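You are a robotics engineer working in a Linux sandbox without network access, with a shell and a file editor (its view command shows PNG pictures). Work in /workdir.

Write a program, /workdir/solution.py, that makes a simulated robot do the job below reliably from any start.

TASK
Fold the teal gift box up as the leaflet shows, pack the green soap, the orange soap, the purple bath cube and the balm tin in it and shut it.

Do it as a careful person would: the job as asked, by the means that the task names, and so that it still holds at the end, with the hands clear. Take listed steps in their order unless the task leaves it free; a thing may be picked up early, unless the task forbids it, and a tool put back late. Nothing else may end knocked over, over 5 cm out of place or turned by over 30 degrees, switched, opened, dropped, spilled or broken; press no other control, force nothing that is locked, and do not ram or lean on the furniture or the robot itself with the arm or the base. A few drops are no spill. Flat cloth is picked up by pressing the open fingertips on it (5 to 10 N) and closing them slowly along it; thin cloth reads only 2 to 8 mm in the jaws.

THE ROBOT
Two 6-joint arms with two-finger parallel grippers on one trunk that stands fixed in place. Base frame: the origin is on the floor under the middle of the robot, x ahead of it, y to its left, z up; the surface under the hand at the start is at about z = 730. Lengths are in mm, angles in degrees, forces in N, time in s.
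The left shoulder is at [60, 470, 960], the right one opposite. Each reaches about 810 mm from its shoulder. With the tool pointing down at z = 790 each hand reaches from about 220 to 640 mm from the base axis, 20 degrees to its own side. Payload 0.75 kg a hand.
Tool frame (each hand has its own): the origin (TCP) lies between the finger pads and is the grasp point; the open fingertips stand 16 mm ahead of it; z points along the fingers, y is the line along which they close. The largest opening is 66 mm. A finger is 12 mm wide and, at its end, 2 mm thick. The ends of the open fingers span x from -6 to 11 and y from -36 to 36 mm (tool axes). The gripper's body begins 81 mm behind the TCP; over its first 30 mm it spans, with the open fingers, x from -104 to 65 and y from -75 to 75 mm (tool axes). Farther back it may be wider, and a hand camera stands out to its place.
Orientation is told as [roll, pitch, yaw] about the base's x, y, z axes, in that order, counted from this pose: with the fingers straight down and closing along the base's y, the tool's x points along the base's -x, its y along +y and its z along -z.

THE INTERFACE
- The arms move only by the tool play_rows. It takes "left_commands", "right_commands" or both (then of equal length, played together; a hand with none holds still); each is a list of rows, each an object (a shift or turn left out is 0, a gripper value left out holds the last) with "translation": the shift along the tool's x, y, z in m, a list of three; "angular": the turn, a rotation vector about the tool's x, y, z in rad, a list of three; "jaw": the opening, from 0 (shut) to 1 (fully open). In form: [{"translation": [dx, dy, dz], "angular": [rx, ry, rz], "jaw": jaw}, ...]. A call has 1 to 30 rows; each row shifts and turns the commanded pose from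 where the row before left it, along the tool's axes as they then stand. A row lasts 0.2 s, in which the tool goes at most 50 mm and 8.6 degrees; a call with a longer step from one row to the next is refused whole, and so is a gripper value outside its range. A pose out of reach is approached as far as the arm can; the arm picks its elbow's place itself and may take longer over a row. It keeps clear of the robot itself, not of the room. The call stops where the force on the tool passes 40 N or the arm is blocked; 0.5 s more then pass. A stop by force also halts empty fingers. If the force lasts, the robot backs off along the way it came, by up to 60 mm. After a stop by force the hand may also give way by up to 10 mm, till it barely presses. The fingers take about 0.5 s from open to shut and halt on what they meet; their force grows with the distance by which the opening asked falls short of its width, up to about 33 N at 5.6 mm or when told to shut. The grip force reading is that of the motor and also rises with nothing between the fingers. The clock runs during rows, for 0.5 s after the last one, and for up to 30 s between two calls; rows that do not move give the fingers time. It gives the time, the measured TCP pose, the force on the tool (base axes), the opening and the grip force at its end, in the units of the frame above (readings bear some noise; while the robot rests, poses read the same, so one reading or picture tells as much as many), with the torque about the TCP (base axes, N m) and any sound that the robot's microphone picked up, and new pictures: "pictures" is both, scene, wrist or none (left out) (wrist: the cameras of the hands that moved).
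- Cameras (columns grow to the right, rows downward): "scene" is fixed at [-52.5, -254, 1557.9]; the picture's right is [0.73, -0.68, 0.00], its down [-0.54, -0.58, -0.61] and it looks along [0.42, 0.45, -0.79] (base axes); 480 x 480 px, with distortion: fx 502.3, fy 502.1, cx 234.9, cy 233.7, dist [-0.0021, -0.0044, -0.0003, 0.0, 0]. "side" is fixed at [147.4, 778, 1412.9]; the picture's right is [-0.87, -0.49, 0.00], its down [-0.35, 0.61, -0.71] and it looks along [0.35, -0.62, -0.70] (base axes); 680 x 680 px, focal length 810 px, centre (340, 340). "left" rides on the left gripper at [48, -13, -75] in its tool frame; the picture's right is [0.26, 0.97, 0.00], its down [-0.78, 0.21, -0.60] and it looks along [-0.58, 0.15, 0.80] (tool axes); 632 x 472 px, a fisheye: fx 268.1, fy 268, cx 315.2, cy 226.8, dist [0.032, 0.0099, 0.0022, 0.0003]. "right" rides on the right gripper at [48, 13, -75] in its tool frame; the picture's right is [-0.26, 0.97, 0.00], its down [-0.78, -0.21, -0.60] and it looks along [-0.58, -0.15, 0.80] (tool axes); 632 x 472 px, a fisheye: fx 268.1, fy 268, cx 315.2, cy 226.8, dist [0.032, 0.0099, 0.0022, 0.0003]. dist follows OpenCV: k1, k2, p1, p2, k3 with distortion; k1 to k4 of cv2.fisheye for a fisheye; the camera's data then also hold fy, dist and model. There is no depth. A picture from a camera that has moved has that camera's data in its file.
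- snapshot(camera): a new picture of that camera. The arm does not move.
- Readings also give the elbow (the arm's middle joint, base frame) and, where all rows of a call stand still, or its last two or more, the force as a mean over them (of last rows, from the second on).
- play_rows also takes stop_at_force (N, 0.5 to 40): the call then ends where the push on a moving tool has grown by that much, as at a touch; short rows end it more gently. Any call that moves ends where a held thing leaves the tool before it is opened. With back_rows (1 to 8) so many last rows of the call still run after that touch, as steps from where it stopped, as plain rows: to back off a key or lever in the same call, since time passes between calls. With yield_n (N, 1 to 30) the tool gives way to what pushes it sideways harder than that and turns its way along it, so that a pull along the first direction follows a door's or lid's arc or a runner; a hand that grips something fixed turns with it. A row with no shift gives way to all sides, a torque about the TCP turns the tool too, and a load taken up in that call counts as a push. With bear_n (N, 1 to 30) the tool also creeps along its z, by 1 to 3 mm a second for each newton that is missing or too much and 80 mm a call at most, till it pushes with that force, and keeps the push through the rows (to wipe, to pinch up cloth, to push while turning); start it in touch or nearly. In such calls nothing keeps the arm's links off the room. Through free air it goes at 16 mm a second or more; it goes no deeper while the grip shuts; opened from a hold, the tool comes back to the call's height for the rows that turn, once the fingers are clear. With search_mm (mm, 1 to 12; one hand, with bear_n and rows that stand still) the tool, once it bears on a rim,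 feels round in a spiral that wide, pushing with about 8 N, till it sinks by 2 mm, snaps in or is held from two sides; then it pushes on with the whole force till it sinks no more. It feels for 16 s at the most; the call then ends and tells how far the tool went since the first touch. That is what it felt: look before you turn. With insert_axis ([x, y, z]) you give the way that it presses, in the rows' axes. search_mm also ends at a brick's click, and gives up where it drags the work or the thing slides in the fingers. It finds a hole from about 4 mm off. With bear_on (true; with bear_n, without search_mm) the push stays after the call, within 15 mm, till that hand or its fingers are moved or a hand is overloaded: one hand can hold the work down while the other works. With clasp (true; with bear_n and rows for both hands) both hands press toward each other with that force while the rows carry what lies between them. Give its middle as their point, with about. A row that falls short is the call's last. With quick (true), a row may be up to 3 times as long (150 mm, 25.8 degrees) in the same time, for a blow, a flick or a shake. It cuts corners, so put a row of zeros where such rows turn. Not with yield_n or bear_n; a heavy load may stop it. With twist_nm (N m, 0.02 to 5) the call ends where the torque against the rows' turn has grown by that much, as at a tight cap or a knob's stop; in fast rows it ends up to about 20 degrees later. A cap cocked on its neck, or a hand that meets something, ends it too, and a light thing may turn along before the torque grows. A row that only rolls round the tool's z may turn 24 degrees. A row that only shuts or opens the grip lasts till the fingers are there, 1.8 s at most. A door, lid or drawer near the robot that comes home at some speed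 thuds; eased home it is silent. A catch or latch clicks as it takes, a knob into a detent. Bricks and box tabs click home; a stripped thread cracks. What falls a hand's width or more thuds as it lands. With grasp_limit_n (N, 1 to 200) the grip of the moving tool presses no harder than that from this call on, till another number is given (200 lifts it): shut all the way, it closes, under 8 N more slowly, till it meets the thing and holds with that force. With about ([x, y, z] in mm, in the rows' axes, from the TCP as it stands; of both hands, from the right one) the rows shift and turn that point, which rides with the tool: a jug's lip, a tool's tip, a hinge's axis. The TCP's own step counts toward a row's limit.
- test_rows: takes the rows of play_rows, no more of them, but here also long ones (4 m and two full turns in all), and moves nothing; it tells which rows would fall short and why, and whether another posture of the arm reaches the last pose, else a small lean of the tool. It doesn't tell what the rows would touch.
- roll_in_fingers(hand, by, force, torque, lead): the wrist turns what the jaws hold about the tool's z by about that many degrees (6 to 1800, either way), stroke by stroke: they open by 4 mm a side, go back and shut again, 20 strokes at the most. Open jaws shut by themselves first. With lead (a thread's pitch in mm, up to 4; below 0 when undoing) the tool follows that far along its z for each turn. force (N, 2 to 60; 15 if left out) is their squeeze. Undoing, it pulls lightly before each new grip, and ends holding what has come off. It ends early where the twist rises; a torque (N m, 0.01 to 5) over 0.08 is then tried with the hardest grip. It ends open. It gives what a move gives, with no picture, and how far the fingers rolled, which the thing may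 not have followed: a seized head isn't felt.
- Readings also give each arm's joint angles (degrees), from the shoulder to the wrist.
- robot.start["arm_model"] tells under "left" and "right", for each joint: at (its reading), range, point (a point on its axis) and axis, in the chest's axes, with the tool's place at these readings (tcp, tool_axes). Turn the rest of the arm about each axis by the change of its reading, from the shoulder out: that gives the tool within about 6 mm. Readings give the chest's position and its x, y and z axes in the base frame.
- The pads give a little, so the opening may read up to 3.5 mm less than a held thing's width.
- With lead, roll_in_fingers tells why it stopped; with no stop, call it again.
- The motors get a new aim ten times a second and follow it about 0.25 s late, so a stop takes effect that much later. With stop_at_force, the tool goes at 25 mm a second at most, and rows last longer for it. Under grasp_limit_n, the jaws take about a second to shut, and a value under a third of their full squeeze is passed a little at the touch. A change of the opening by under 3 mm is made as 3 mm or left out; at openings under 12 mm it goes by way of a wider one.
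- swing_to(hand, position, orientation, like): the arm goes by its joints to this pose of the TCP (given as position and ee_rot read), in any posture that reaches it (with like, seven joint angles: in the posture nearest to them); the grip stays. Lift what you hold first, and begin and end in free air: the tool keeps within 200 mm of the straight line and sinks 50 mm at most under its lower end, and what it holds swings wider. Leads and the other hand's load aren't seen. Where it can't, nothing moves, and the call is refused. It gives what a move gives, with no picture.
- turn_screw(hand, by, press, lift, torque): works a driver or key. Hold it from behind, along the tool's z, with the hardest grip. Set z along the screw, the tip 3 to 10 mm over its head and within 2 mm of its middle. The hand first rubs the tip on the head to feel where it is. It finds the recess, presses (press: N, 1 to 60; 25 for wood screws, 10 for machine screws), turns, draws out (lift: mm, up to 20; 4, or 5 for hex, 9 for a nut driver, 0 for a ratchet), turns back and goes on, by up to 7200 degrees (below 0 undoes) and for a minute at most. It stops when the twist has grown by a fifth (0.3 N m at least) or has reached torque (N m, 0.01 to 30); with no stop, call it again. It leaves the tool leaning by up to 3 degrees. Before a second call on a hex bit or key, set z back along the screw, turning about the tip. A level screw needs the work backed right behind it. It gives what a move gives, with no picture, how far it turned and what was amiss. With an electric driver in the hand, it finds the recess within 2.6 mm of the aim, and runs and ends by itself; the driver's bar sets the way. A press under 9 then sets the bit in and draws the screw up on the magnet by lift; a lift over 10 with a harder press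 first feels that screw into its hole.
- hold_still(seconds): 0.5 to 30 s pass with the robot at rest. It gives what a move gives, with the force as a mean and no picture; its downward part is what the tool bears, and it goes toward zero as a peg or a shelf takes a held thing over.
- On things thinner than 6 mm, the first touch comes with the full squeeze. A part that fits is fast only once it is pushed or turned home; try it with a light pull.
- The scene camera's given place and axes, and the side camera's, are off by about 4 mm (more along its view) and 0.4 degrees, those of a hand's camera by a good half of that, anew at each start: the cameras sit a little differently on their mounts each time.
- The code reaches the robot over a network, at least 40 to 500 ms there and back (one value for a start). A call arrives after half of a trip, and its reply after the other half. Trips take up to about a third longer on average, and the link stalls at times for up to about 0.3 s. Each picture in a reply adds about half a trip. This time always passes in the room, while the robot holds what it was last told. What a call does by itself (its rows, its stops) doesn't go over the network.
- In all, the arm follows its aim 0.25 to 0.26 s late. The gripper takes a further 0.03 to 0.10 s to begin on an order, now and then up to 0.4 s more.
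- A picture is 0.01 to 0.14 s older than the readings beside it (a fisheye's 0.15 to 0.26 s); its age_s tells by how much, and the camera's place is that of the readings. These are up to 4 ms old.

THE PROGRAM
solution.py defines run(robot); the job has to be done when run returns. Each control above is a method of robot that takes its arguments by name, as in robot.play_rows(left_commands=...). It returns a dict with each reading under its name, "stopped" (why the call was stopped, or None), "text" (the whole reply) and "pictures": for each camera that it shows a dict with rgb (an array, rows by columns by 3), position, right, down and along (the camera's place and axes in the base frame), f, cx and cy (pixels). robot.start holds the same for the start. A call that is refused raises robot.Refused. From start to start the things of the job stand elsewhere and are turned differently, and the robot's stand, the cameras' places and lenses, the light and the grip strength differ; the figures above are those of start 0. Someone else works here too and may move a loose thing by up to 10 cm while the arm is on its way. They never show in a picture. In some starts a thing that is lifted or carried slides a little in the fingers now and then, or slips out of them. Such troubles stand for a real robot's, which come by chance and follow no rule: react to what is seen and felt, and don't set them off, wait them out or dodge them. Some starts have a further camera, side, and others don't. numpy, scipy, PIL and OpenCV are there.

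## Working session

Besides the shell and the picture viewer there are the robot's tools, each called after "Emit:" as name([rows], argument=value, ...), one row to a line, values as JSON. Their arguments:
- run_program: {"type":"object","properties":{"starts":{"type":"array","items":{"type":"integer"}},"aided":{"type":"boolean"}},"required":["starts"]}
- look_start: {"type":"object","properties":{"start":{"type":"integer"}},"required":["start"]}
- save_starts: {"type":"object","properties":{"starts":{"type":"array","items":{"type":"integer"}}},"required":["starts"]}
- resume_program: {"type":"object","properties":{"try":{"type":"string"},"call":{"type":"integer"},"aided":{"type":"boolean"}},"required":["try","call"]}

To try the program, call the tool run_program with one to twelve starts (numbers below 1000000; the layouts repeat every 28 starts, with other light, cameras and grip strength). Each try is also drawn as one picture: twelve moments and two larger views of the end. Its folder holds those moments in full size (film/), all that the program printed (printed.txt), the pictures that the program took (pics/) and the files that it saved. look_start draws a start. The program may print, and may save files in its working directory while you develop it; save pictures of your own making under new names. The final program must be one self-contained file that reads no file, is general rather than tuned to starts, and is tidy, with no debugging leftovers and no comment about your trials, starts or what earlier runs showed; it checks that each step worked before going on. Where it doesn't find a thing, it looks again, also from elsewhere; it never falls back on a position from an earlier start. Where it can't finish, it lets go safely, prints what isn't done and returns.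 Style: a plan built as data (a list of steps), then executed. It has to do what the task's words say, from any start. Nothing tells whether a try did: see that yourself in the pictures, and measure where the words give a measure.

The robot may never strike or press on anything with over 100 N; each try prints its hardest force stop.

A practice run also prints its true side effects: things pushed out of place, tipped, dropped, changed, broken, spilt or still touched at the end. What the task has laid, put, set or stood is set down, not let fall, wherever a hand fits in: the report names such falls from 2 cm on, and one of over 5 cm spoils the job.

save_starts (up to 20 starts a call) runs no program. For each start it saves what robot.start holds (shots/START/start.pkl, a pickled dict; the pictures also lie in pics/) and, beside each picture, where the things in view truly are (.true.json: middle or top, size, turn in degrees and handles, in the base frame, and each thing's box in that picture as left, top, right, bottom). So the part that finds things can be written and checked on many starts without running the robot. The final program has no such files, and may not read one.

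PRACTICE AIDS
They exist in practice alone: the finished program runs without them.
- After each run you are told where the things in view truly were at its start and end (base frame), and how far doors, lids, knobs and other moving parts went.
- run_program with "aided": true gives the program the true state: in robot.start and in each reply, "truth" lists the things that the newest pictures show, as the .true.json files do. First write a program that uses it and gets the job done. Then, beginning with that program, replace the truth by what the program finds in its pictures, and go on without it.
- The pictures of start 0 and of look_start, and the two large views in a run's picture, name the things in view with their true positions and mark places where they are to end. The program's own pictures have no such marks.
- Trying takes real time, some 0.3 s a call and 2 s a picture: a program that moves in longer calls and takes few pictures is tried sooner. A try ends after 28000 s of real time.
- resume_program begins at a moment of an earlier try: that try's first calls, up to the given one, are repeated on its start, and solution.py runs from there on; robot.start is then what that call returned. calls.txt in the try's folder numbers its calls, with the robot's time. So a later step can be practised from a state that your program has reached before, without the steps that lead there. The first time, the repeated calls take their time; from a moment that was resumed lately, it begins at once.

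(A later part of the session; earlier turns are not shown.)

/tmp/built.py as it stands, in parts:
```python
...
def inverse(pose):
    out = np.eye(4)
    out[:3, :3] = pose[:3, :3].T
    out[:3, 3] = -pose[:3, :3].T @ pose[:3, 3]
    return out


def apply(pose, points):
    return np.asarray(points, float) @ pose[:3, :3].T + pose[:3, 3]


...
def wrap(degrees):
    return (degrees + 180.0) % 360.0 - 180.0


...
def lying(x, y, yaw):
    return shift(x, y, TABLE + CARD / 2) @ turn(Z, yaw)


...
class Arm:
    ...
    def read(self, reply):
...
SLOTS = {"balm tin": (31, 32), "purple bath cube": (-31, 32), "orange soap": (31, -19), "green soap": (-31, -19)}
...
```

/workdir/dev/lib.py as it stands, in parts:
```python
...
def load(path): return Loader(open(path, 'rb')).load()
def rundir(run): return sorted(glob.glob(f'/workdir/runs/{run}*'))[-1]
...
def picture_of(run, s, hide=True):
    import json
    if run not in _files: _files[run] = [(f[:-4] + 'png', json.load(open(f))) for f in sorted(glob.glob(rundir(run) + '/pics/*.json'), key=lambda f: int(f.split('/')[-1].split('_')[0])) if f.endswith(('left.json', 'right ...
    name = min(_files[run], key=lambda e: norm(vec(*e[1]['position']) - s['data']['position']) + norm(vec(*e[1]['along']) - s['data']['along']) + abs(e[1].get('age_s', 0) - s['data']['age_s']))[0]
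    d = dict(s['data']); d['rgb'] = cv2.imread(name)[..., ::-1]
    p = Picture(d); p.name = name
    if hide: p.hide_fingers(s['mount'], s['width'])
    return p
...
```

```bash
cd /workdir; cat src/i_packing.py; cat dev/tail.py dev/tr.py
```

```text
# Where each item goes in the box, in the order of packing. One that the hand which takes it can't bring there
# is set down in the last slot, which both hands reach, and is moved on from there.
SLOTS = {"balm tin": (31, 32), "purple bath cube": (-31, 32), "orange soap": (31, -19), "green soap": (-31, -19)}
HANDOVER = SLOTS["green soap"]


def rim(item):
    """Points round an item's top face and their outward normals, as complex numbers."""
    length, width = ITEMS[item]
    if item == "balm tin":
        normals = np.exp(2j * np.pi * np.arange(24) / 24)
        return normals * width / 2, normals
    shares = np.linspace(-0.8, 0.8, 6)
    points = np.r_[length / 2 + 0.5j * width * shares, length / 2 * shares + 0.5j * width]
    normals = np.repeat([1, 1j], 6)
    return np.r_[points, -points], np.r_[normals, -normals]


def fit_item(views, item, near, floor, reach=30):
    """Place and turn of an item near a point, from its colour and the edges of its top, and how well it fits."""
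    half, (points, normals) = reach + 45, rim(item)
    grid = near + np.stack(np.meshgrid(*[np.arange(-half, half + 1.0)] * 2), -1)
    colours, slopes = [], []
    for view in views:
        colours.append(cv2.GaussianBlur(from_above(view, likeness(view[0], item), floor + ITEM_HEIGHT * 0.6, grid), (0, 0), 2))
        rgb = np.dstack([from_above(view, np.log(view[0].rgb[..., k] + 20), floor + ITEM_HEIGHT, grid) for k in range(3)])
        rgb = cv2.GaussianBlur(rgb, (0, 0), 1.0)
        slopes.append(np.dstack([cv2.Sobel(rgb, -1, 1, 0), cv2.Sobel(rgb, -1, 0, 1)]) / 8)
    colour, moves, best = np.mean(colours, 0), np.arange(-reach, reach + 1), (-1.0, None)

    def shifted(image, point):
        return image[np.ix_(half + round(point.imag) + moves, half + round(point.real) + moves)]

    for yaw in range(0, 1 if item == "balm tin" else 180, 3):
        score = 0
        for point, normal in zip(points * np.exp(1j * np.radians(yaw)), normals * np.exp(1j * np.radians(yaw))):
            score = score + shifted(colour, 0.65 * point) - shifted(colour, point + 7 * normal)
            for slope in slopes:
                part = shifted(slope, point)
                score = score + np.tanh(norm(part[..., :3] * normal.real + part[..., 3:] * normal.imag) / 0.12) / len(slopes)
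        if score.max() / len(points) > best[0]:
            row, column = np.unravel_index(score.argmax(), score.shape)
            best = (score.max() / len(points), vec(near[0] + moves[column], near[1] + moves[row], yaw))
    return best


def item_grip(turned, lean, behind):
    """In an item's frame, on its underside: jaws that lean about their closing line, away from where they grip."""
    along = -np.copysign(behind, lean) - 8 * sin(lean)
    return turn(Z, turned) @ shift(along, 0, 2 + 4.8 * sin(abs(lean))) @ turn(Y, lean) @ DOWN


def resting(place, floor):
    return shift(*place[:2], TABLE + floor) @ turn(Z, place[2])


def in_box(rig, place):
    return (np.abs(apply(inverse(rig.world.box()), (*place[:2], 0))[:2]) < (88, 56)).all()


def awkwardness(rig, hand, pose, opening):
    """The cost of coming down to a pose from above; infinite where the hand would meet the box or the table's things."""
    points = apply(pose, hand_points(opening))
    gap = rig.world.gap(points)
    if gap < 2.5 or points[:len(BULK), 2].min() < TABLE + 34:
        return np.inf
    return 25 * max(0, 8 - gap) + rig.effort(hand, [shift(z=66) @ pose, shift(z=-8) @ pose], 3.5)


def slot(rig, point):
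    return rig.world.box() @ shift(*point, CARD / 2)


def stopover(rig):
    """A free place on the table between the hands."""
    points = GRID[::3, ::3].reshape(-1, 2)
    room = rig.clearance[::3, ::3].ravel()
    before = apply(inverse(rig.world.box()), np.c_[points, np.zeros(len(points))])[:, 1] + 60
    cost = norm(points - (360, 0)) + 10 * (30 - room).clip(0) + 10 * (45 + before).clip(0) + 10 * (270 - points[:, 0]).clip(0)
    return resting((*points[cost.argmin()], 0), 0)


def plan_transfer(rig, item, place):
    """The hand, its grip on an item at a place, the width that it holds, and where it sets the item down with what grip."""
    length, width = ITEMS[item]
    boxed, best, least = in_box(rig, place), None, np.inf
    targets = [(slot(rig, SLOTS[item]), 0, HANDS)]
    if not boxed:
        targets += [(slot(rig, HANDOVER), 220, [RIGHT]), (stopover(rig), 700, [RIGHT])]
    for target, detour, hands in targets:
        for lean, hand, side, turned in product(np.arange(0.5, 38, 3), hands, (1, -1), range(0, 360, 30 if item == "balm tin" else 90)):
            held, behind = (length, 0) if turned % 180 else (width, (length - width) / 2)
            cost = detour + 6 * lean + 10 * (held - width)
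            if cost < least:
                grip = item_grip(turned, side * lean, behind)
                cost += awkwardness(rig, hand, resting(place, CARD if boxed else BOARD) @ grip, held + 14)
            if cost < least:
                setting = item_grip(-90 * side, side * lean, behind)
                cost += awkwardness(rig, hand, target @ setting, held + 11)
            if cost < least:
                best, least = (hand, grip, held, target, setting), cost
    return best


def spot_item(rig, view, item, near=None, reach=30):
    """How well an item's shape fits in a hand's view, and its place; the fit is 0 where not even its colour shows."""
    clear, point = find_item([view], item, near)
    fit, place = fit_item([view], item, point, TABLE + (CARD if in_box(rig, point) else BOARD), reach)
    return fit * (clear > 0.06), place


def locate(rig, item):
    """Finds an item, from the fixed cameras and from the right hand; one that is seen but doesn't lie flat is a last resort."""
    views, tried, best = rig.fixed_views(), [], (0.0, None)
    spots = [rig.places[item], np.median(list(rig.places.values()), 0), vec(330, 40), vec(330, -240), vec(460, -200), vec(460, 0)]
    while spots and best[0] < 0.75:
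        clear, point = find_item(views, item)
        tried.append(point if clear > 0.1 and all(norm(point - other) > 40 for other in tried) else spots.pop(0))
        hover(rig, RIGHT, tried[-1] - (55, 0), 170)
        views.append(rig.view(RIGHT))
        best = max(best, spot_item(rig, views[-1], item), key=lambda found: found[0])
    if best[0] < 0.66:
        raise Failed(f"the {item} isn't found")
    rig.places[item] = best[1][:2]
    return best[1]


def take(rig, hand, item, place, grip, held):
    """Looks at an item from close by, feels for what it lies on and grips it."""
    floor = CARD if in_box(rig, place) else BOARD
    rig.travel(hand, resting(place, 66) @ grip, 100 if hand == RIGHT else rig.world.height() + 50, jaw=OPEN)
    fit, found = spot_item(rig, rig.view(hand), item, place[:2], 14)
    if fit < 0.6 or norm(found[:2] - place[:2]) > 25:
        raise Failed(f"the {item} isn't where it was")
    period = {"balm tin": 1, "purple bath cube": 90}.get(item, 180)
    found[2] = place[2] + (found[2] - place[2] + period / 2) % period - period / 2
    rig.move(hand, resting(found, 56) @ grip, jaw=held + 14 if fit > 0.85 or floor == CARD else OPEN, grasp_limit_n=200)
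    rig.settle(hand, lambda: resting(found, floor + 22) @ grip)
    rig.move(hand, resting(found, 0 if floor == BOARD else floor) @ grip, step=4, hold=2)
    felt = (rig.tip(hand) - resting(found, -2) @ grip)[2, 3]
    if felt > 16:
        raise Failed(f"a finger has landed on the {item}")
    if floor == BOARD and felt > 5:
        rig.move(hand, resting(found, BOARD) @ grip, hold=1)
    rig.stay(hand, jaw=0, hold=5, grasp_limit_n=12)
    if not 12 < rig.arms[hand].width < 56:
        raise Failed(f"the {item} isn't in the jaws")


def set_down(rig, hand, item, target, grip):
    """Carries a held item to a place, sees how it sits in the jaws, lowers it until it rests and lets go."""
    arm = rig.arms[hand]
    rig.travel(hand, shift(z=66) @ target @ grip, 72)
    if arm.width < 12:
        raise Failed(f"the {item} has slipped out")
    held = rig.tip(hand) @ inverse(grip)
    fit, found = fit_item([rig.view(hand)], item, held[:2, 3], held[2, 3], 14)
    along = np.cross(grip[:3, 1], Z)
    slid = apply(inverse(held), (*found[:2], held[2, 3])) @ along * (fit > 0.75)
    for share in (1.0, 0.7, 0.4, 0.0):
        pose = target @ shift(*-share * slid * along) @ grip
        if np.isfinite(awkwardness(rig, hand, pose, arm.width + 11)):
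            break
    rig.settle(hand, lambda: shift(z=24) @ pose, 3)
    rig.move(hand, shift(z=-1) @ pose, step=4, hold=2)
    rig.release(hand, min(OPEN, arm.width + 12))
    rig.move(hand, shift(z=66) @ pose, step=15)
    rig.release(hand, OPEN)


def pack(rig, item):
    """Takes an item, sets it down in the box or on its way there, and looks where it lies."""
    place, rig.handed_over = rig.handed_over, None
    if place is None:
        park(rig, LEFT)
        place = locate(rig, item)
    transfer = plan_transfer(rig, item, place)
    if in_box(rig, place) and (not transfer or rig.stances[item] >= 4):
        rig.packed.add(item)
        return
    if not transfer:
        raise Failed(f"neither arm can take the {item} to the box")
    hand, grip, held, target, setting = transfer
    rig.stances[item] += 1
    park(rig, RIGHT if hand == LEFT else LEFT)
    take(rig, hand, item, place, grip, held)
    origin = rig.goal(hand) @ inverse(grip)
    try:
        set_down(rig, hand, item, target, setting)
    except Failed:
        if 12 < rig.arms[hand].width < 56 and rig.arms[hand].grip > 4:
            set_down(rig, hand, item, origin, grip)
        raise
    rig.world.loosen(3, 1)
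    fit, found = spot_item(rig, rig.look(hand) or rig.view(hand), item, target[:2, 3], 14)
    if fit > 0.6 and norm(slot(rig, SLOTS[item])[:2, 3] - found[:2]) < 16:
        rig.packed.add(item)
    elif fit > 0.6:
        rig.handed_over = found


# ---- development harness ----
import pickle, sys, os, traceback
import types
sys.modules['built'] = types.ModuleType('built')
Picture.__getstate__ = lambda s: {k: (v.astype(np.float16) if k in ('card', 'bright') else v) for k, v in s.__dict__.items() if k not in ('rgb', 'cyan')}
Picture.__setstate__ = lambda s, d: s.__dict__.update({k: (v.astype(np.float32) if k in ('card', 'bright') else v) for k, v in d.items()})
for _c in (Arm, Chain, World, Picture): _c.__module__ = 'built'; setattr(sys.modules['built'], _c.__name__, _c)
np.set_printoptions(precision=1, suppress=True, linewidth=250)
SHORT = {n: ''.join(w[0] for w in n.split()) for n in NAMES}; SHORT.update({'lid': 'lid', 'lid flap': 'flap'})
PLUMBING = {'call', 'play', 'follow', 'move', 'stay', 'picture', 'view', 'look', 'note', 'where', '<lambda>', '<listcomp>', 'carry_out', 'execute', 'run', '<module>', 'wrapped', 'dev_carry_out'}


FILMED = FILM.split(',') if isinstance(FILM, str) else []


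def where():
    f, out = sys._getframe(), []
    while f and f.f_code.co_name != 'run':
        if f.f_code.co_name not in PLUMBING: out.append((f.f_code.co_name, f.f_lineno))
        f = f.f_back
    return '>'.join(n for n, _ in out[::-1][-3:]) + (f':{out[0][1]}' if out else '')


def rel(g, T):
    M = inverse(g.world.box()) @ T
    return f"{M[:3,3].round(0).astype(int)}{Rotation.from_matrix(M[:3,:3]@DOWN[:3,:3].T).as_euler('xyz',degrees=True).round(0).astype(int)}"


class Dev(Rig):
    def __init__(s, robot, state=None):
        s.trace = open('trace.txt', 'w', buffering=1); s.seen = []; s.robot = robot
        if state:
            s.__dict__.update(pickle.load(open(state, 'rb'))); s.note('resumed', state); return
        s.calls = 0; s.true = {}; s.fresh = {}; s.time = 0; s.step = 0; s.offset = None
        Rig.__init__(s, robot); s.take(robot.start)

    def note(s, *a): print(s.calls, f't{s.time:.0f}', *a, file=s.trace)

    def take(s, l):
        s.fresh = {}
        for t in l.get('truth') or []:
            if t['name'] == 'teal gift box': s.fresh['box'] = (t['centre'], t['yaw'], t['tilt'])
            elif 'now' in t: s.fresh[t['name'][14:]] = t['now']
            elif 'centre' in t and 'yaw' in t: s.fresh[t['name']] = (t['centre'], t['yaw'], t['tilt'])
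        s.true.update(s.fresh)

    def believed(s):
        w = s.world
        return ' '.join(f"{SHORT[n]}={w.angle(n):.0f}" + (f"/{s.fresh[n]:.0f}" if n in s.fresh and abs(s.fresh[n] - w.angle(n)) > 1.5 else '') + (f"~{w.spread(n):.0f}" if w.spread(n) > 2.5 else '')
                        for n in NAMES[1:] if abs(w.angle(n)) > 2 or abs(s.fresh.get(n, 0)) > 2) + " @%.0f %.0f %.0f" % (*w.x[:2], wrap(w.x[2]))

    def call(s, control, **k):
        l = Rig.call(s, control, **k); s.calls += 1; s.time = l.get('time', s.time) or s.time
        if l.get('pictures'): s.take(l); s.shot = list(l['pictures'].values())[0]
        odd = {k: v for k, v in l.items() if 'reach' in k or 'short' in k or 'sound' in k or 'heard' in k}
        for h, a in s.arms.items():
            if h + '_commands' in k:
                R = s.world.box()[:3, :3]
                s.note(h[0].upper(), where(), len(k[h + '_commands']), rel(s, s.tip(h)), f"e{((s.tip(h)-s.goal(h))[:3,3]@R).round(0).astype(int)} F{(a.force@R).round(0).astype(int)} w{a.width}",
                       *(['!!', str(l['stopped'])[:110], odd] if l.get('stopped') or odd else []))
        if FILM and (control == 'hold_still' and 'shut_lid' in where() or control == 'play_rows' and where().split(':')[0].split('>')[-1] in FILMED):
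            s.call('snapshot', camera=s.fixed_cameras[-1])
            s.note('   film', where(), ' '.join(f'{SHORT[n]}={s.fresh[n]:.0f}' for n in NAMES[1:] if abs(s.fresh.get(n, 0)) > 2 and abs(s.fresh[n] - 89) > 3), s.fresh.get('box'))
        return l

    def picture(s, hand):
        p = Rig.picture(s, hand); a = s.arms[hand]
        s.seen.append(dict(call=s.calls, hand=hand, q=a.q.copy(), mount=a.mount, data={k: v for k, v in s.shot.items() if k != 'rgb'}, x=s.world.x.copy(), cov=s.world.cov.copy(),
                           looks=dict(s.world.looks), true=dict(s.true), fresh=dict(s.fresh), width=a.width, where=where()))
        return p

    def look(s, hand):
        arm, w = s.arms[hand], s.world; picture = s.picture(hand); before = w.x[:3].copy()
        share = w.observe(hand, arm.q, arm.mount, picture); s.seen[-1].update(post=w.x.copy(), share=share); text = ''
        if 'box' in s.fresh:
            c, yaw, tilt = s.fresh['box']; d = w.x[:3] - (c[0], c[1], yaw); d[2] = wrap(d[2]); text = f' err{d}' + (f' TILT{tilt}' if tilt > 1 else '')
            wrong = [n for n in NAMES[1:] if n in s.fresh and abs(s.fresh[n] - w.angle(n)) > 6 + 2 * w.spread(n)]
            if share >= FOUND and (wrong or s.offset is not None and norm((d - s.offset) * (1, 1, 2)) > 7): text += ' MISS'
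            if share >= FOUND: s.offset = d if s.offset is None else .7 * s.offset + .3 * d
        s.note('   look', hand[0], where(), f'{share:.2f}', 'LOST' if share < FOUND else '', s.believed(), f'moved{w.x[:3]-before}' + text)
        return (picture, s.tip(hand) @ arm.mount) if share >= FOUND else None

    def save(s):
        pickle.dump({k: v for k, v in s.__dict__.items() if k not in ('robot', 'seen', 'trace', 'shot')}, open(f'state_{s.calls}.pkl', 'wb'))

    def dump(s): pickle.dump((s.world.chains, s.seen), open('seen.pkl', 'wb'))


def run(robot):
    g = Dev(robot, STATE if robot.start.get('time', 0) > 1 else None); plan = build_plan()

    def wrap_stroke(number, name, stroke):
        def wrapped(rig, *a):
            rig.step = number; rig.save(); rig.dump(); rig.note('##', name, '|', rig.believed())
            if rig.time > LIMIT: raise SystemExit
            try: stroke(rig, *a)
            except (Failed, robot.Refused) as e: rig.note('FAILED', repr(e), [f.name + ':' + str(f.lineno) for f in traceback.extract_tb(e.__traceback__)][1:]); raise
        return wrapped
    try: execute(g, [(name, wrap_stroke(i, name, stroke), *rest) for i, (name, stroke, *rest) in enumerate(plan)][g.step:UNTIL])
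    except SystemExit: print('time limit')
    except Exception: print(traceback.format_exc()[-900:])
    finally: g.note('## end', g.believed()); g.step = UNTIL or g.step; g.save(); g.dump()
"""tr.py RUN_START [first last] : whole lines in a range, else a digest"""
import sys,glob,re,warnings; warnings.simplefilter("ignore")
def lines(key):
    r,s=key.split('_'); return open(glob.glob(f'/workdir/runs/{r}*_start{s}/trace.txt')[0]).read().splitlines()
def squeeze(l,last):
    out=[]
    for w in l.split():
        m=re.match(r'([a-z]+)=(-?\d+)(?:/(-?\d+))?(?:~(\d+))?$',w)
        if m:
            k=m[1]; v=int(m[2]); t=int(m[3]) if m[3] else v; sp=int(m[4] or 0)
            if abs(v-last.get(k,0))<4 and abs(v-t)<5 and sp<5: continue
            last[k]=v
        out.append(w)
    l=' '.join(out); l=re.sub(r'stopped in row (\d+) \(\w+ hand\): the (held thing left|force on the tool passed its limit at \d+).*',r'r\1 \2',l)
    l=re.sub(r'\[ +','[',l); l=re.sub(r'(stand_up|fold_front|lift_a_side|pack|turn_ears)>(?=\w)','',l); l=l.replace('approach>travel','app').replace('>travel','>tr')
    return re.sub(r'(settle|tr|app|release|withdraw|inspect|approach|grip_card):\d+',r'\1',l)
if __name__=='__main__':
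    last={}; rng=list(map(int,sys.argv[2:4]))
    for l in lines(sys.argv[1]):
        n=int(l.split()[0])
        if rng:
            if '##' in l or 'look' in l or rng[0]<=n<=rng[1]: s=squeeze(l,last)
            if rng[0]<=n<=rng[1]: print(re.sub(r' t\d+','',s,count=1))
        elif re.search('##|FAILED|LOST|MISS|TILT|force on',l):
            s=squeeze(l,last); s=re.sub(r'## (roll the front wall over and lock it|stand up the|turn in|pack the)',lambda m:'## front' if 'roll' in m[0] else '##',s); print(re.sub(r' moved\[.*?\]','',re.sub(r' t\d+','',s,count=1)))
```

```bash
cd /workdir; python3 dev/tr.py 053_10 | tail -32; ls runs/053*_start10 | head -30; cat dev/lib.py dev/ed.py dev/build.py
```

```text
196 ## front | lfe=87/88 @358 215 -0
213 ## front | @357 223 -1
227 ## front | iw=6 @357 232 -1
241 ## front | iw=15 @357 242 -2
255 ## front | iw=22 @357 252 -2
286 ## front | fw=26/27 @339 200 -0
298 ## front | fw=19 iw=75/78~3 @337 201 0
338 ## right lid wing | rs=90 ls=92/90 rfe=89 fw=90 wt=90/95 iw=90/84 @336 146 -0
364 ## right lid wing | wt=90/95 rlw=14 @425 180 2
379 ## right lid wing | wt=90/95 iw=90/84 rlw=22 @418 171 4
393 ## left lid wing | rfe=83/90 wt=90/95 iw=90/84 rlw=88 @419 177 4
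409 ## left lid wing | rfe=83/90 wt=90/95 iw=90/84 llw=14 @421 175 2
424 ## left lid wing | rfe=83/90 wt=90/95 iw=90/84 llw=22 @426 172 0
440 ## left lid wing | llw=86 @427 174 0
456 ## left lid wing | wt=90/95 @442 169 -1
471 ## left lid wing | @455 168 -2
486 ## left lid wing | @469 165 -3
513 ## lid flap | wt=90/95 @442 173 0
527 ## lid flap | rfe=83/90 wt=90/95 iw=90/84 flap=14 @440 172 -0
541 ## lid flap | rfe=83/90 wt=90/95 iw=90/84 flap=23 @442 157 0
555 ## raise the back wall | flap=56 @444 152 0
557 look l carry>pinch>approach 0.50 LOST rfe=83/90 wt=90/95 iw=90/84 @444 152 0 err[-3.2 -1.2 -0.5]
589 ## balm tin | rfe=83/90 wt=90/95 iw=90/84 bw=39 @341 115 0
610 ## balm tin | rfe=83/90 wt=90/95 iw=90/84 @343 117 -0
625 ## purple bath cube | rfe=83/90 wt=90/95 iw=90/84 @348 118 -0
647 ## orange soap | wt=90/95 iw=90/84 @349 118 -1
666 ## orange soap | rfe=83/90 wt=90/95 iw=90/84 @348 117 -0
669 FAILED Failed("the orange soap isn't where it was") ['pack:1919', 'take:1867']
673 ## orange soap | wt=90/95 @350 120 -0
695 ## green soap | rfe=83/90 wt=90/95 iw=90/84 @348 120 -2
715 ## shut the lid | rfe=83/90 wt=90/95 iw=90/84 @346 119 -2
751 ## end rfe=83/90 wt=90/95 iw=90/84 bw=88 lid=91/93 flap=88~3 @341 183 1
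calls.txt
film
film.png
pics
printed.txt
seen.pkl
solution.py
state_0.pkl
state_10.pkl
state_103.pkl
state_118.pkl
state_176.pkl
state_196.pkl
state_213.pkl
state_227.pkl
state_241.pkl
state_255.pkl
state_26.pkl
state_286.pkl
state_298.pkl
state_338.pkl
state_364.pkl
state_379.pkl
state_393.pkl
state_409.pkl
state_42.pkl
state_424.pkl
state_440.pkl
state_456.pkl
state_471.pkl
"""the dev build in one namespace, for offline use"""
import sys, glob
sys.path.insert(0, '/workdir/dev')
from build import build
open('/tmp/built.py', 'w').write(build(['film=0']))
exec(compile(open('/tmp/built.py').read(), '/tmp/built.py', 'exec'), globals())
def load(path): return Loader(open(path, 'rb')).load()
def rundir(run): return sorted(glob.glob(f'/workdir/runs/{run}*'))[-1]
_files = {}
def picture_of(run, s, hide=True):
    import json
    if run not in _files: _files[run] = [(f[:-4] + 'png', json.load(open(f))) for f in sorted(glob.glob(rundir(run) + '/pics/*.json'), key=lambda f: int(f.split('/')[-1].split('_')[0])) if f.endswith(('left.json', 'right.json'))]
    name = min(_files[run], key=lambda e: norm(vec(*e[1]['position']) - s['data']['position']) + norm(vec(*e[1]['along']) - s['data']['along']) + abs(e[1].get('age_s', 0) - s['data']['age_s']))[0]
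    d = dict(s['data']); d['rgb'] = cv2.imread(name)[..., ::-1]
    p = Picture(d); p.name = name
    if hide: p.hide_fingers(s['mount'], s['width'])
    return p
def parts(hand,w):
    sy=-1 if hand=='left' else 1
    B=dict(rail=((-36,28),(-77,77),(92,128)),block=((-124,-36),(-25,25),(110,160)),stalk=((20,63),(sy*13-16,sy*13+16),(82,112)),body=((-33,33),(-33,33),(128,240)))
    for s in(1,-1):
        for h0,h1 in((0,6),(6,14),(14,24),(24,36),(36,50),(50,66),(66,92)):
            h=min((h0+h1)/2,66); B[f'f{s}_{h0}']=((-4.8-.35*h,4.8+.21*h),tuple(sorted((s*w/2,s*(w/2+2.7+.4*h)))),(h0,h1))
    return B
_clouds={}
def cloud(hand,w,gap=6):
    key=hand,round(w),gap
    if key not in _clouds:
        P=[];N=[]
        for n,b in parts(hand,round(w)).items():
            g=np.stack(np.meshgrid(*[np.linspace(a,c,int((c-a)/gap)+2) for a,c in b],indexing='ij'),-1); m=np.ones(g.shape[:3],bool); m[1:-1,1:-1,1:-1]=0
            P.append(g[m]*(1,1,-1)); N+=[n]*m.sum()
        _clouds[key]=np.vstack(P),np.array(N)
    return _clouds[key]
def hands(TL,wl,TR,wr,gap=6):
    P,N=cloud('left',wl,gap); P=apply(inverse(TR)@TL,P)*(1,1,-1); best=(1e9,)
    for n,b in parts('right',wr).items():
        b=np.array(b,float); d=np.maximum(b[:,0]-P,P-b[:,1]); d=norm(np.maximum(d,0))+np.minimum(d.max(1),0); best=min(best,(round(d.min()),str(N[d.argmin()]),n))
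    return best
def angles_of(**k):
    inv={v:n for n,v in SHORT.items()}; a=np.zeros(14)
    for s,v in k.items(): a[INDEX[inv[s]]-1]=v
    return a
def card(hand,T,w,angles,skip=(),hmin=14,gap=6):
    P,N=cloud(hand,w,gap); k=-P[:,2]>=hmin; P=apply(T,P[k]); N=N[k]; res=[(round(P[:,2].min()),str(N[P[:,2].argmin()]),'table')]
    for i,M in enumerate(placed_panels(np.eye(4),angles)):
        if SHORT[NAMES[i]] in skip: continue
        Q=apply(inverse(M),P); o=np.maximum((Q[:,:2]@BOUNDS[i,:,:2].T+BOUNDS[i,:,2]).max(1),0); d=np.hypot(o,Q[:,2]); res.append((round(d.min()),str(N[d.argmin()]),SHORT[NAMES[i]]))
    return sorted(res)[:3]
import glob
def path(k): return glob.glob(f'/workdir/src/{k}_*.py')[0] if len(k)==1 else k
def sub(f,a,b,n=1):
    f=path(f); s=open(f).read(); assert s.count(a)>=1,(f,a); assert n==0 or s.count(a)==1,('ambiguous',f,a); open(f,'w').write(s.replace(a,b))
def redo(f,name,text):
    """replace a top-level function or a method"""
    import re
    f=path(f); s=open(f).read(); m=re.search(rf'^( *)def {name}\(',s,re.M); ind=m[1]
    e=re.search(rf'\n\n+(?={ind}(def|class) |[^ \n])',s[m.end():]); end=m.end()+e.start() if e else len(s)-1
    open(f,'w').write(s[:m.start()]+text.strip('\n')+s[end:])
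"""build.py [final] [state=RUN:CALL] [until=N] [limit=S] [film=0]"""
import sys, glob
def source(): return '\n\n'.join(open(f).read() for f in sorted(glob.glob('/workdir/src/[a-z]_*.py')))
def build(args):
    o = dict(a.split('=') for a in args if '=' in a); text = source()
    if 'final' not in args:
        state = None
        if 'state' in o:
            run, call = o['state'].split(':'); state = glob.glob(f'/workdir/runs/{run}*/state_{call}.pkl')[0]
        text += f"\n\nSTATE, UNTIL, LIMIT, FILM = {state!r}, {o.get('until')}, {o.get('limit', 2600)}, {o.get('film', '').strip('0')!r}\n" + open('/workdir/dev/tail.py').read().replace('pickle.load(', 'Loader(').replace("'rb')));", "'rb')).load());") + '''

class Loader(pickle.Unpickler):
    def find_class(s, module, name): return globals()[name] if name in ('Arm', 'Chain', 'World', 'Picture') else super().find_class(module, name)
'''
    return text
if __name__ == '__main__': open('/workdir/solution.py', 'w').write(build(sys.argv[1:]))
```

```bash
cd /workdir; python3 dev/tr.py 053_10 647 695; python3 dev/tr.py 053_9 | grep -n -i -B3 -A3 "where it was"
```

```text
647 look r pack:1928 0.64 wt=90/95 iw=90/84 @349 118 -1 moved[1. -0.3 -0.3] err[1.3 -0.1 0.4]
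647 ## pack the orange soap | wt=90/95 iw=90/84 @349 118 -1
650 R locate>hover>tr 23 [58 -430 175][0 0 0] e[3 0 5] F[10 5 -1] w65.9
652 R take>tr 24 [73 -426 70][0 -22 129] e[2 1 1] F[1 1 4] w65.9
654 R take:1870 3 [83 -446 58][0 -22 144] e[0 0 -1] F[-10 -1 1] w47.0
655 R take>settle 5 [84 -446 32][0 -22 144] e[0 0 -1] F[1 0 4] w47.0
656 R take:1872 10 [86 -445 7][0 -22 144] e[2 2 4] F[-7 -1 8] w47.4
657 R take:1877 2 [86 -447 12][0 -22 145] e[2 0 1] F[9 2 -6] w47.0
658 R take:1878 6 [85 -448 13][0 -22 145] e[1 -2 2] F[3 1 -1] w17.4
659 R set_down>tr 20 [-30 -5 73][0 -22 90] e[1 3 2] F[2 1 3] w17.4
661 R set_down>settle 7 [-33 -8 28][0 -21 90] e[-2 -1 -1] F[-6 -11 4] w17.4
662 R set_down:1898 9 [-29 -1 15][-1 -23 90] e[2 6 11] F[1 2 10] w17.4
663 R set_down>release 2 [-30 -3 7][0 -22 90] e[1 3 3] F[-3 -6 3] w29.2
664 R set_down:1900 5 [-31 -6 69][0 -22 90] e[0 0 -1] F[-1 -1 -6] w29.2
665 R set_down>release 2 [-31 -6 70][0 -22 90] e[0 1 0] F[1 3 -6] w65.9
666 look r pack:1928 0.86 rfe=83/90 wt=90/95 iw=90/84 @348 117 -0 moved[-1.8 -1.3 0.2] err[-0.5 -1.3 0.6]
666 ## pack the orange soap | rfe=83/90 wt=90/95 iw=90/84 @348 117 -0
667 R park>tr 17 [-34 -407 199][0 0 0] e[2 0 0] F[7 6 -1] w65.9
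668 L take>tr 20 [-27 19 67][0 -1 -93] e[-1 -3 0] F[2 -1 4] w65.9
669 FAILED Failed("the orange soap isn't where it was") ['pack:1919', 'take:1867']
670 L let_go:1963 3 [-26 18 69][0 -1 -93] e[-1 -1 2] F[-5 5 -1] w65.9
671 L let_go>withdraw 7 [-24 19 158][0 -1 -92] e[1 0 -2] F[1 -1 -6] w65.9
672 L inspect>tr 8 [-77 133 189][0 0 -90] e[3 1 2] F[7 -8 0] w65.9
673 look l inspect 0.87 wt=90/95 @350 120 -0 moved[2.3 3.5 0.3] err[1.9 2.2 0.9]
673 ## pack the orange soap | wt=90/95 @350 120 -0
674 L park>tr 16 [-21 308 199][0 0 0] e[-1 -2 0] F[9 -3 -1] w65.9
677 R locate>hover>tr 16 [-22 -81 170][0 0 0] e[-1 -3 1] F[-11 -20 -4] w65.9
679 R park>tr 16 [-39 -410 202][0 0 0] e[1 1 3] F[8 6 1] w65.9
680 L take>tr 20 [-32 12 67][0 1 -96] e[-3 1 0] F[0 -1 5] w65.9
682 L take:1870 5 [-31 5 57][0 1 -66] e[0 1 -1] F[-4 7 3] w46.6
683 L take>settle 6 [-32 6 22][0 1 -66] e[-2 2 -3] F[-1 2 4] w46.6
684 L take>settle 3 [-32 6 22][0 1 -66] e[-2 2 -3] F[-1 2 2] w46.6
685 L take>settle 3 [-32 6 22][0 1 -66] e[-2 2 -3] F[-4 4 3] w46.6
686 L take:1872 8 [-30 6 3][0 1 -66] e[0 2 0] F[-3 5 4] w46.6
687 L take:1878 6 [-30 4 3][0 0 -66] e[0 -1 0] F[-3 5 4] w17.0
688 L set_down>tr 10 [31 -12 68][0 1 -90] e[0 -1 0] F[-6 6 2] w16.6
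690 L set_down>settle 7 [32 -9 27][0 0 -90] e[1 0 0] F[0 0 4] w16.6
691 L set_down:1898 9 [32 -8 3][0 1 -90] e[1 1 1] F[-3 4 6] w16.6
692 L set_down>release 2 [32 -7 1][0 1 -90] e[1 1 -1] F[-5 6 4] w28.9
693 L set_down:1900 5 [33 -9 70][0 0 -90] e[2 0 1] F[0 0 -6] w28.9
694 L set_down>release 2 [34 -9 71][0 0 -90] e[3 -1 2] F[-1 -1 -6] w65.9
695 look l pack:1928 0.80 rfe=83/90 wt=90/95 iw=90/84 @348 120 -2 moved[-2.4 -0.2 -1.5] err[1.5 -1. 0.4]
695 ## pack the green soap | rfe=83/90 wt=90/95 iw=90/84 @348 120 -2
33-560 ## purple bath cube | @346 120 1
34-580 ## orange soap | fw=90~30 @344 120 1
35-601 ## orange soap | @343 120 1
36:604 FAILED Failed("the orange soap isn't where it was") ['pack:1919', 'take:1867']
37-608 ## orange soap | @348 123 1
38-628 ## green soap | @347 121 0
39-649 ## shut the lid | @343 120 0
```

```bash
cd /workdir; python3 dev/tr.py 053_9 580 628 | cut -c1-150; cat > /tmp/p.py <<'E'
exec(open('/workdir/dev/lib.py').read())
for run,calls in (('053*_start10',(653,660,666,669)),('053*_start9',(587,594,601,604))):
    ch,seen=load(rundir(run)+'/seen.pkl')
    ims=[]
    for s in seen:
        if s['call'] in range(calls[0]-4,calls[-1]+1):
            print(run,s['call'],s['where'],s['true'].get('orange soap'),'orange soap' in s['fresh'])
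            if 'take' in s['where'] or 'set_down' in s['where'] or 'pack:' in s['where']:
                ims.append(cv2.resize(cv2.imread(picture_of(run,s).name),None,fx=.75,fy=.75))
    cv2.imwrite('/tmp/m%s.png'%run[-1],np.vstack([np.hstack(ims[:2]),np.hstack(ims[2:4])]))
E
python3 /tmp/p.py
```

```text
580 look r pack:1928 0.73 fw=90~30 @344 120 1 moved[-1.5 0.4 0.2] err[3. 2. 0.8]
580 ## pack the orange soap | fw=90~30 @344 120 1
583 R locate>hover>tr 22 [127 -295 168][0 0 -1] e[-2 -2 -2] F[13 10 0] w66.0
585 R take>tr 18 [145 -293 71][0 -18 -96] e[2 0 2] F[1 1 4] w66.0
587 R take:1870 1 [144 -292 58][0 -19 -94] e[-1 -2 -1] F[-10 -8 2] w47.0
588 R take>settle 5 [144 -291 32][-1 -19 -94] e[-1 -1 -1] F[-9 -7 4] w47.0
589 R take:1872 10 [146 -288 7][0 -18 -94] e[1 2 4] F[-13 -12 8] w47.3
590 R take:1877 2 [145 -289 8][0 -19 -93] e[0 1 -3] F[-2 -1 -6] w47.0
591 R take:1878 6 [145 -288 11][0 -19 -94] e[1 2 1] F[7 7 -1] w32.5
592 R set_down>tr 30 [-30 -9 67][0 -18 90] e[1 -1 -3] F[-7 -17 2] w32.5
594 R set_down>settle 7 [-33 -8 25][0 -18 90] e[-2 -1 -3] F[-8 -16 2] w32.5
595 R set_down>settle 3 [-33 -7 25][0 -18 90] e[-2 0 -3] F[-9 -18 3] w32.5
596 R set_down>settle 3 [-33 -6 26][0 -18 90] e[-2 1 -2] F[-9 -17 2] w32.5
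597 R set_down:1898 9 [-29 -1 16][0 -20 90] e[2 6 13] F[-8 -15 10] w32.3
598 R set_down>release 2 [-29 -1 16][0 -20 90] e[2 6 13] F[-3 -6 0] w44.3
599 R set_down:1900 5 [-30 -7 69][0 -18 90] e[1 0 -2] F[1 0 -6] w44.3
600 R set_down>release 2 [-30 -7 71][0 -18 90] e[1 0 0] F[1 1 -7] w66.0
601 look r pack:1928 0.93 @343 120 1 moved[-1.1 -0.1 -0.2] err[1.9 -0.1 0.5]
601 ## pack the orange soap | @343 120 1
602 R park>tr 17 [-31 -408 201][0 -1 0] e[6 1 1] F[9 6 0] w66.0
603 L take>tr 20 [-25 36 66][0 1 -85] e[1 1 -1] F[2 -2 4] w65.8
604 FAILED Failed("the orange soap isn't where it was") ['pack:1919', 'take:1867']
605 L let_go:1963 3 [-22 36 66][0 1 -85] e[0 1 1] F[-5 7 0] w65.8
606 L let_go>withdraw 7 [-21 34 158][0 1 -85] e[2 0 -1] F[0 0 -6] w65.8
607 L inspect>tr 8 [-80 131 193][0 0 -90] e[1 -1 4] F[6 -7 0] w65.8
608 look l inspect 0.87 @348 123 1 moved[4.8 3.4 0.3] err[6.7 3.2 0.8]
608 ## pack the orange soap | @348 123 1
609 L park>tr 16 [-16 308 200][0 0 -1] e[-3 1 0] F[9 -2 1] w65.8
612 R locate>hover>tr 14 [-19 -96 171][0 0 -1] e[1 1 2] F[-10 -19 -4] w66.0
614 R park>tr 14 [-44 -413 201][0 0 -1] e[-1 0 2] F[7 6 0] w66.0
615 L take>tr 20 [-29 -8 67][0 0 -91] e[2 -2 0] F[2 -3 4] w65.8
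617 L take:1870 1 [-27 -3 57][0 1 -94] e[1 -1 -1] F[1 -2 3] w46.8
618 L take>settle 6 [-28 -2 23][0 0 -94] e[0 1 -2] F[1 -3 4] w46.8
619 L take:1872 8 [-28 -1 2][0 1 -94] e[-1 1 -1] F[0 0 3] w46.8
620 L take:1878 6 [-28 0 1][0 1 -94] e[-1 2 -2] F[0 -1 6] w31.3
621 L set_down>tr 8 [30 -7 67][0 1 -90] e[-1 4 -1] F[-6 7 2] w31.3
623 L set_down>settle 7 [31 -4 26][0 1 -90] e[0 2 0] F[1 -3 3] w31.3
624 L set_down:1898 9 [30 -2 1][0 1 -90] e[-1 3 -1] F[-8 8 6] w31.3
625 L set_down>release 2 [29 -2 1][-1 1 -90] e[-2 3 -1] F[1 -1 0] w43.3
626 L set_down:1900 5 [32 -5 69][0 0 -90] e[1 1 0] F[-2 1 -6] w43.3
627 L set_down>release 2 [33 -5 70][0 0 -90] e[2 0 1] F[0 0 -6] w66.0
628 look l pack:1928 0.97 @347 121 0 moved[-0.8 -2.3 -0.4] err[5.9 0.9 0.4]
628 ## pack the green soap | @347 121 0
053*_start10 651 pack>locate:1853 ([430.0, -319.0, 747.0], -42.0, 0) True
053*_start10 653 pack>take:1865 ([430.0, -319.0, 747.0], -42.0, 0) True
053*_start10 660 pack>set_down:1890 ([319.0, 118.0, 813.0], -91.0, 90) True
053*_start10 666 pack:1928 ([321.0, 117.0, 759.0], -91.0, 90) True
053*_start10 669 pack>take:1865 ([321.0, 117.0, 759.0], -91.0, 90) True
053*_start9 584 pack>locate:1853 ([491.0, -161.0, 747.0], 85.0, 0) True
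053*_start9 586 pack>take:1865 ([491.0, -161.0, 747.0], 85.0, 0) True
053*_start9 593 pack>set_down:1890 ([312.0, 103.0, 802.0], -92.0, 1) True
053*_start9 601 pack:1928 ([314.0, 110.0, 750.0], -89.0, 24) True
053*_start9 604 pack>take:1865 ([314.0, 110.0, 750.0], -89.0, 24) True
```

View /tmp/m0.png

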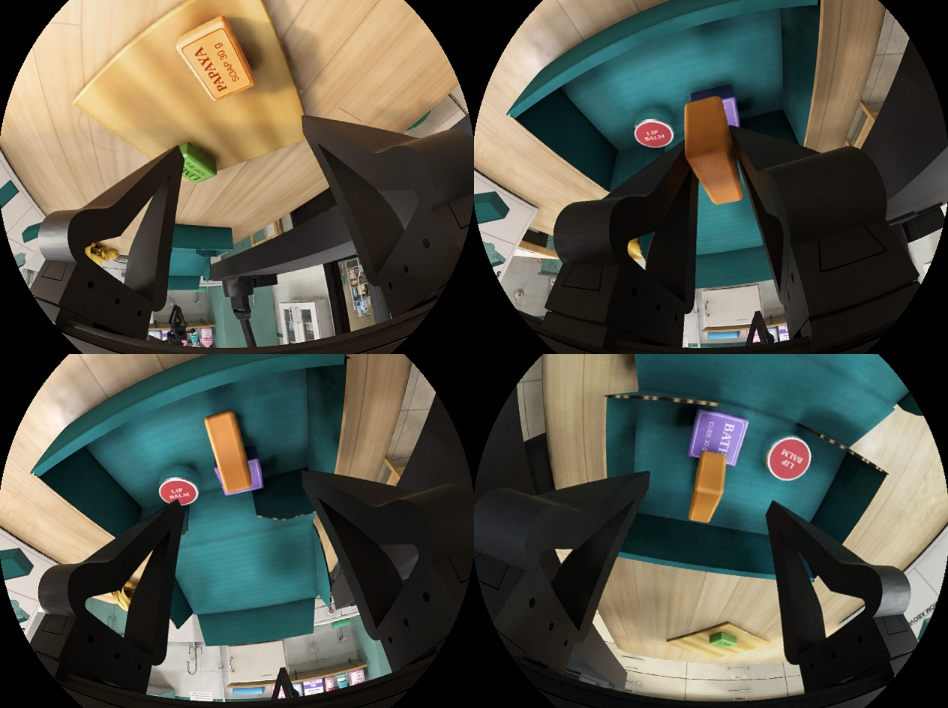

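View /tmp/m9.png

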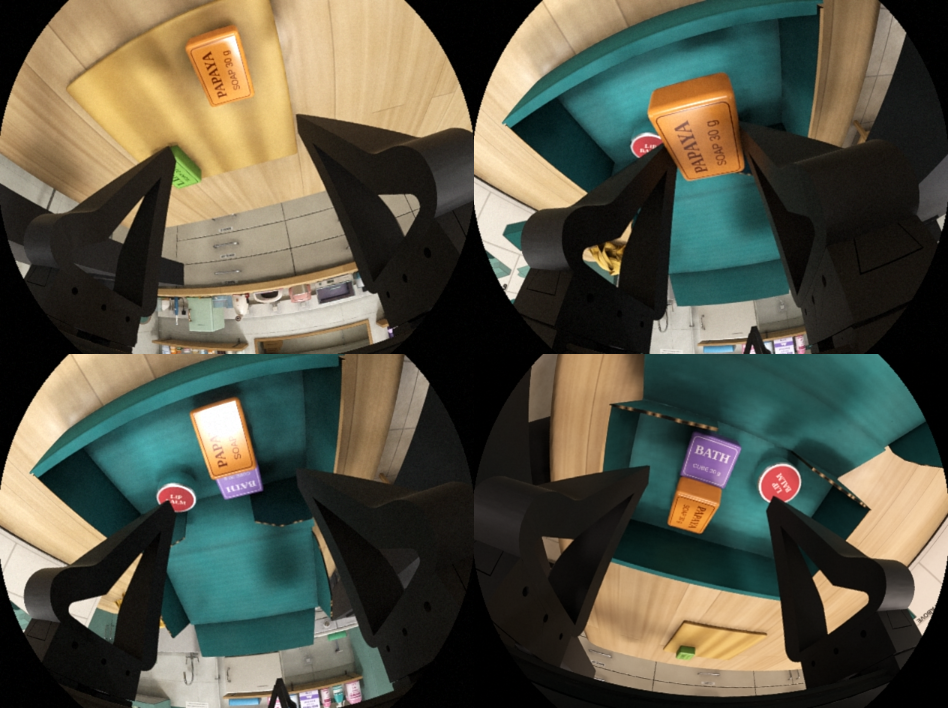

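```bash
cd /workdir; cat > /tmp/p.py <<'E'
exec(open('/workdir/dev/lib.py').read())
for st in (6,8,9,10,11,14,12,7):
    run='053*_start%d'%st
    ch,seen=load(rundir(run)+'/seen.pkl')
    for s in seen:
        if s['where'].startswith('pack:'):
            c,yaw,_=s['true']['box']; B=inverse(lying(c[0],c[1],yaw))
            out=[]
            for it in SLOTS:
                if it in s['fresh']:
                    p=apply(B,s['true'][it][0])
                    if abs(p[1])<70 and abs(p[0])<95: out.append(f"{it.split()[0]}{p.round(0).astype(int)}{wrap(s['true'][it][1]-yaw):.0f}t{s['true'][it][2]}")
            print(st,s['call'],s['hand'][0],(s.get('post',s['x'])[:2]-c[:2]).round(0),*out)
            if s['call']>800: break
E
python3 /tmp/p.py | head -60
```

```text
6 570 r [3. 3.]
6 587 l [5. 4.] balm[30 34 10]-82t0
6 607 r [3. 5.] balm[30 34 10]-82t0 purple[-29  31  10]91t0
6 626 r [3. 5.] balm[30 34 10]-82t0 purple[-29  31  10]91t0
6 640 r [3. 5.] balm[30 34 10]-82t0 purple[-29  31  10]91t0
6 654 r [3. 5.] balm[30 34 10]-82t0 purple[-29  31  10]91t0
6 670 r [4. 5.] balm[30 34 10]-82t0 purple[-29  31  10]91t0
6 685 r [3. 5.] balm[30 34 10]-82t0 purple[-29  31  10]91t0
6 699 r [3. 5.] balm[30 34 10]-82t0 purple[-29  31  10]91t0
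6 714 r [3. 5.] balm[30 34 10]-82t0 purple[-29  31  10]91t0
6 728 r [3. 5.] balm[30 34 10]-82t0 purple[-29  31  10]91t0
6 742 r [4. 5.] balm[30 34 10]-82t0 purple[-29  31  10]91t0
8 604 r [ 0. -1.]
8 619 l [ 1. -1.] balm[27 34 10]-136t0
8 639 r [-1.  0.] balm[27 35 10]-136t0 purple[-31  33  10]90t0
8 658 r [-2.  1.] balm[27 35 10]-136t0 purple[-31  33  10]90t0
8 672 r [-2.  0.] balm[27 35 10]-136t0 purple[-31  33  10]90t0
8 686 r [-2.  0.] balm[27 35 10]-136t0 purple[-31  33  10]90t0
8 700 r [-2.  1.] balm[27 35 10]-136t0 purple[-31  33  10]90t0
8 714 r [-2.  1.] balm[27 35 10]-136t0 purple[-31  33  10]90t0
8 728 r [-2.  0.] balm[27 35 10]-136t0 purple[-31  33  10]90t0
8 742 r [-2.  1.] balm[27 35 10]-136t0 purple[-31  33  10]90t0
8 756 r [-2.  0.] balm[27 35 10]-136t0 purple[-31  33  10]90t0
8 770 r [-2.  1.] balm[27 35 10]-136t0 purple[-31  33  10]90t0
9 545 r [ 2. -1.] balm[-29 -23  10]148t0
9 560 l [5. 2.] balm[30 35 10]150t0
9 580 r [3. 2.] balm[30 35 10]150t0 purple[-28  32  10]1t0
9 601 r [ 2. -0.] balm[31 35 10]150t0 purple[-28  32  10]1t0 orange[-27 -10  19]-89t24
9 628 l [6. 1.] balm[30 36 10]151t0 purple[-28  32  10]1t0 orange[33 -9 10]-89t0
9 649 r [ 2. -0.] balm[30 36 10]151t0 purple[-28  32  10]1t0 orange[33 -9 10]-89t0 green[-25 -13  10]-88t0
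10 610 r [-1. -2.] balm[-34 -23  10]170t0
10 625 l [0. 0.] balm[29 35 10]172t0
10 647 r [ 1. -0.] balm[29 35 10]172t0 purple[-29  33  10]-91t0
10 666 r [-0. -1.] balm[29 35 10]172t0 purple[-27  36  10]-91t0 orange[-27  -1  28]-90t90
10 695 l [ 2. -1.] balm[30 34 10]171t0 purple[-35  37  10]-105t0 orange[ 38 -12  17]-92t90
10 715 r [-0. -2.] balm[30 34 10]171t0 purple[-35  37  10]-105t0 orange[ 38 -12  17]-92t90 green[-29 -12  10]91t0
11 584 r [-4. -1.] balm[-29 -19  10]-47t0
11 599 l [-3. -2.] balm[26 38 10]-46t0
11 619 r [-3. -3.] balm[26 38 10]-46t0 purple[-31  33  10]-180t0
11 640 r [-3. -4.] balm[26 38 10]-46t0 purple[-31  33  10]-180t0 orange[-32 -18  10]89t0
11 655 l [-3. -4.] balm[26 38 10]-46t0 purple[-31  33  10]-180t0 orange[ 28 -19  10]91t0
11 675 r [-4. -1.] balm[26 38 10]-46t0 purple[-31  33  10]-180t0 orange[ 28 -19  10]91t0 green[-33 -17  10]-92t0
7 623 r [-2. -0.] balm[-31 -20  10]-178t0
7 638 l [2. 2.] balm[28 34 10]-178t0
7 658 r [1. 1.] balm[28 34 10]-178t0 purple[-28  34  10]-1t0
7 677 r [-1.  0.] balm[28 34 10]-178t0 purple[-28  34  10]-1t0 orange[-28 -12  10]-88t0
7 693 l [2. 1.] balm[28 33 10]-178t0 purple[-28  34  10]-1t0 orange[ 30 -18  10]-90t0
7 713 r [ 0. -0.] balm[28 33 10]-178t0 purple[-28  34  10]-1t0 orange[ 30 -18  10]-90t0 green[-28 -16  10]90t0
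```

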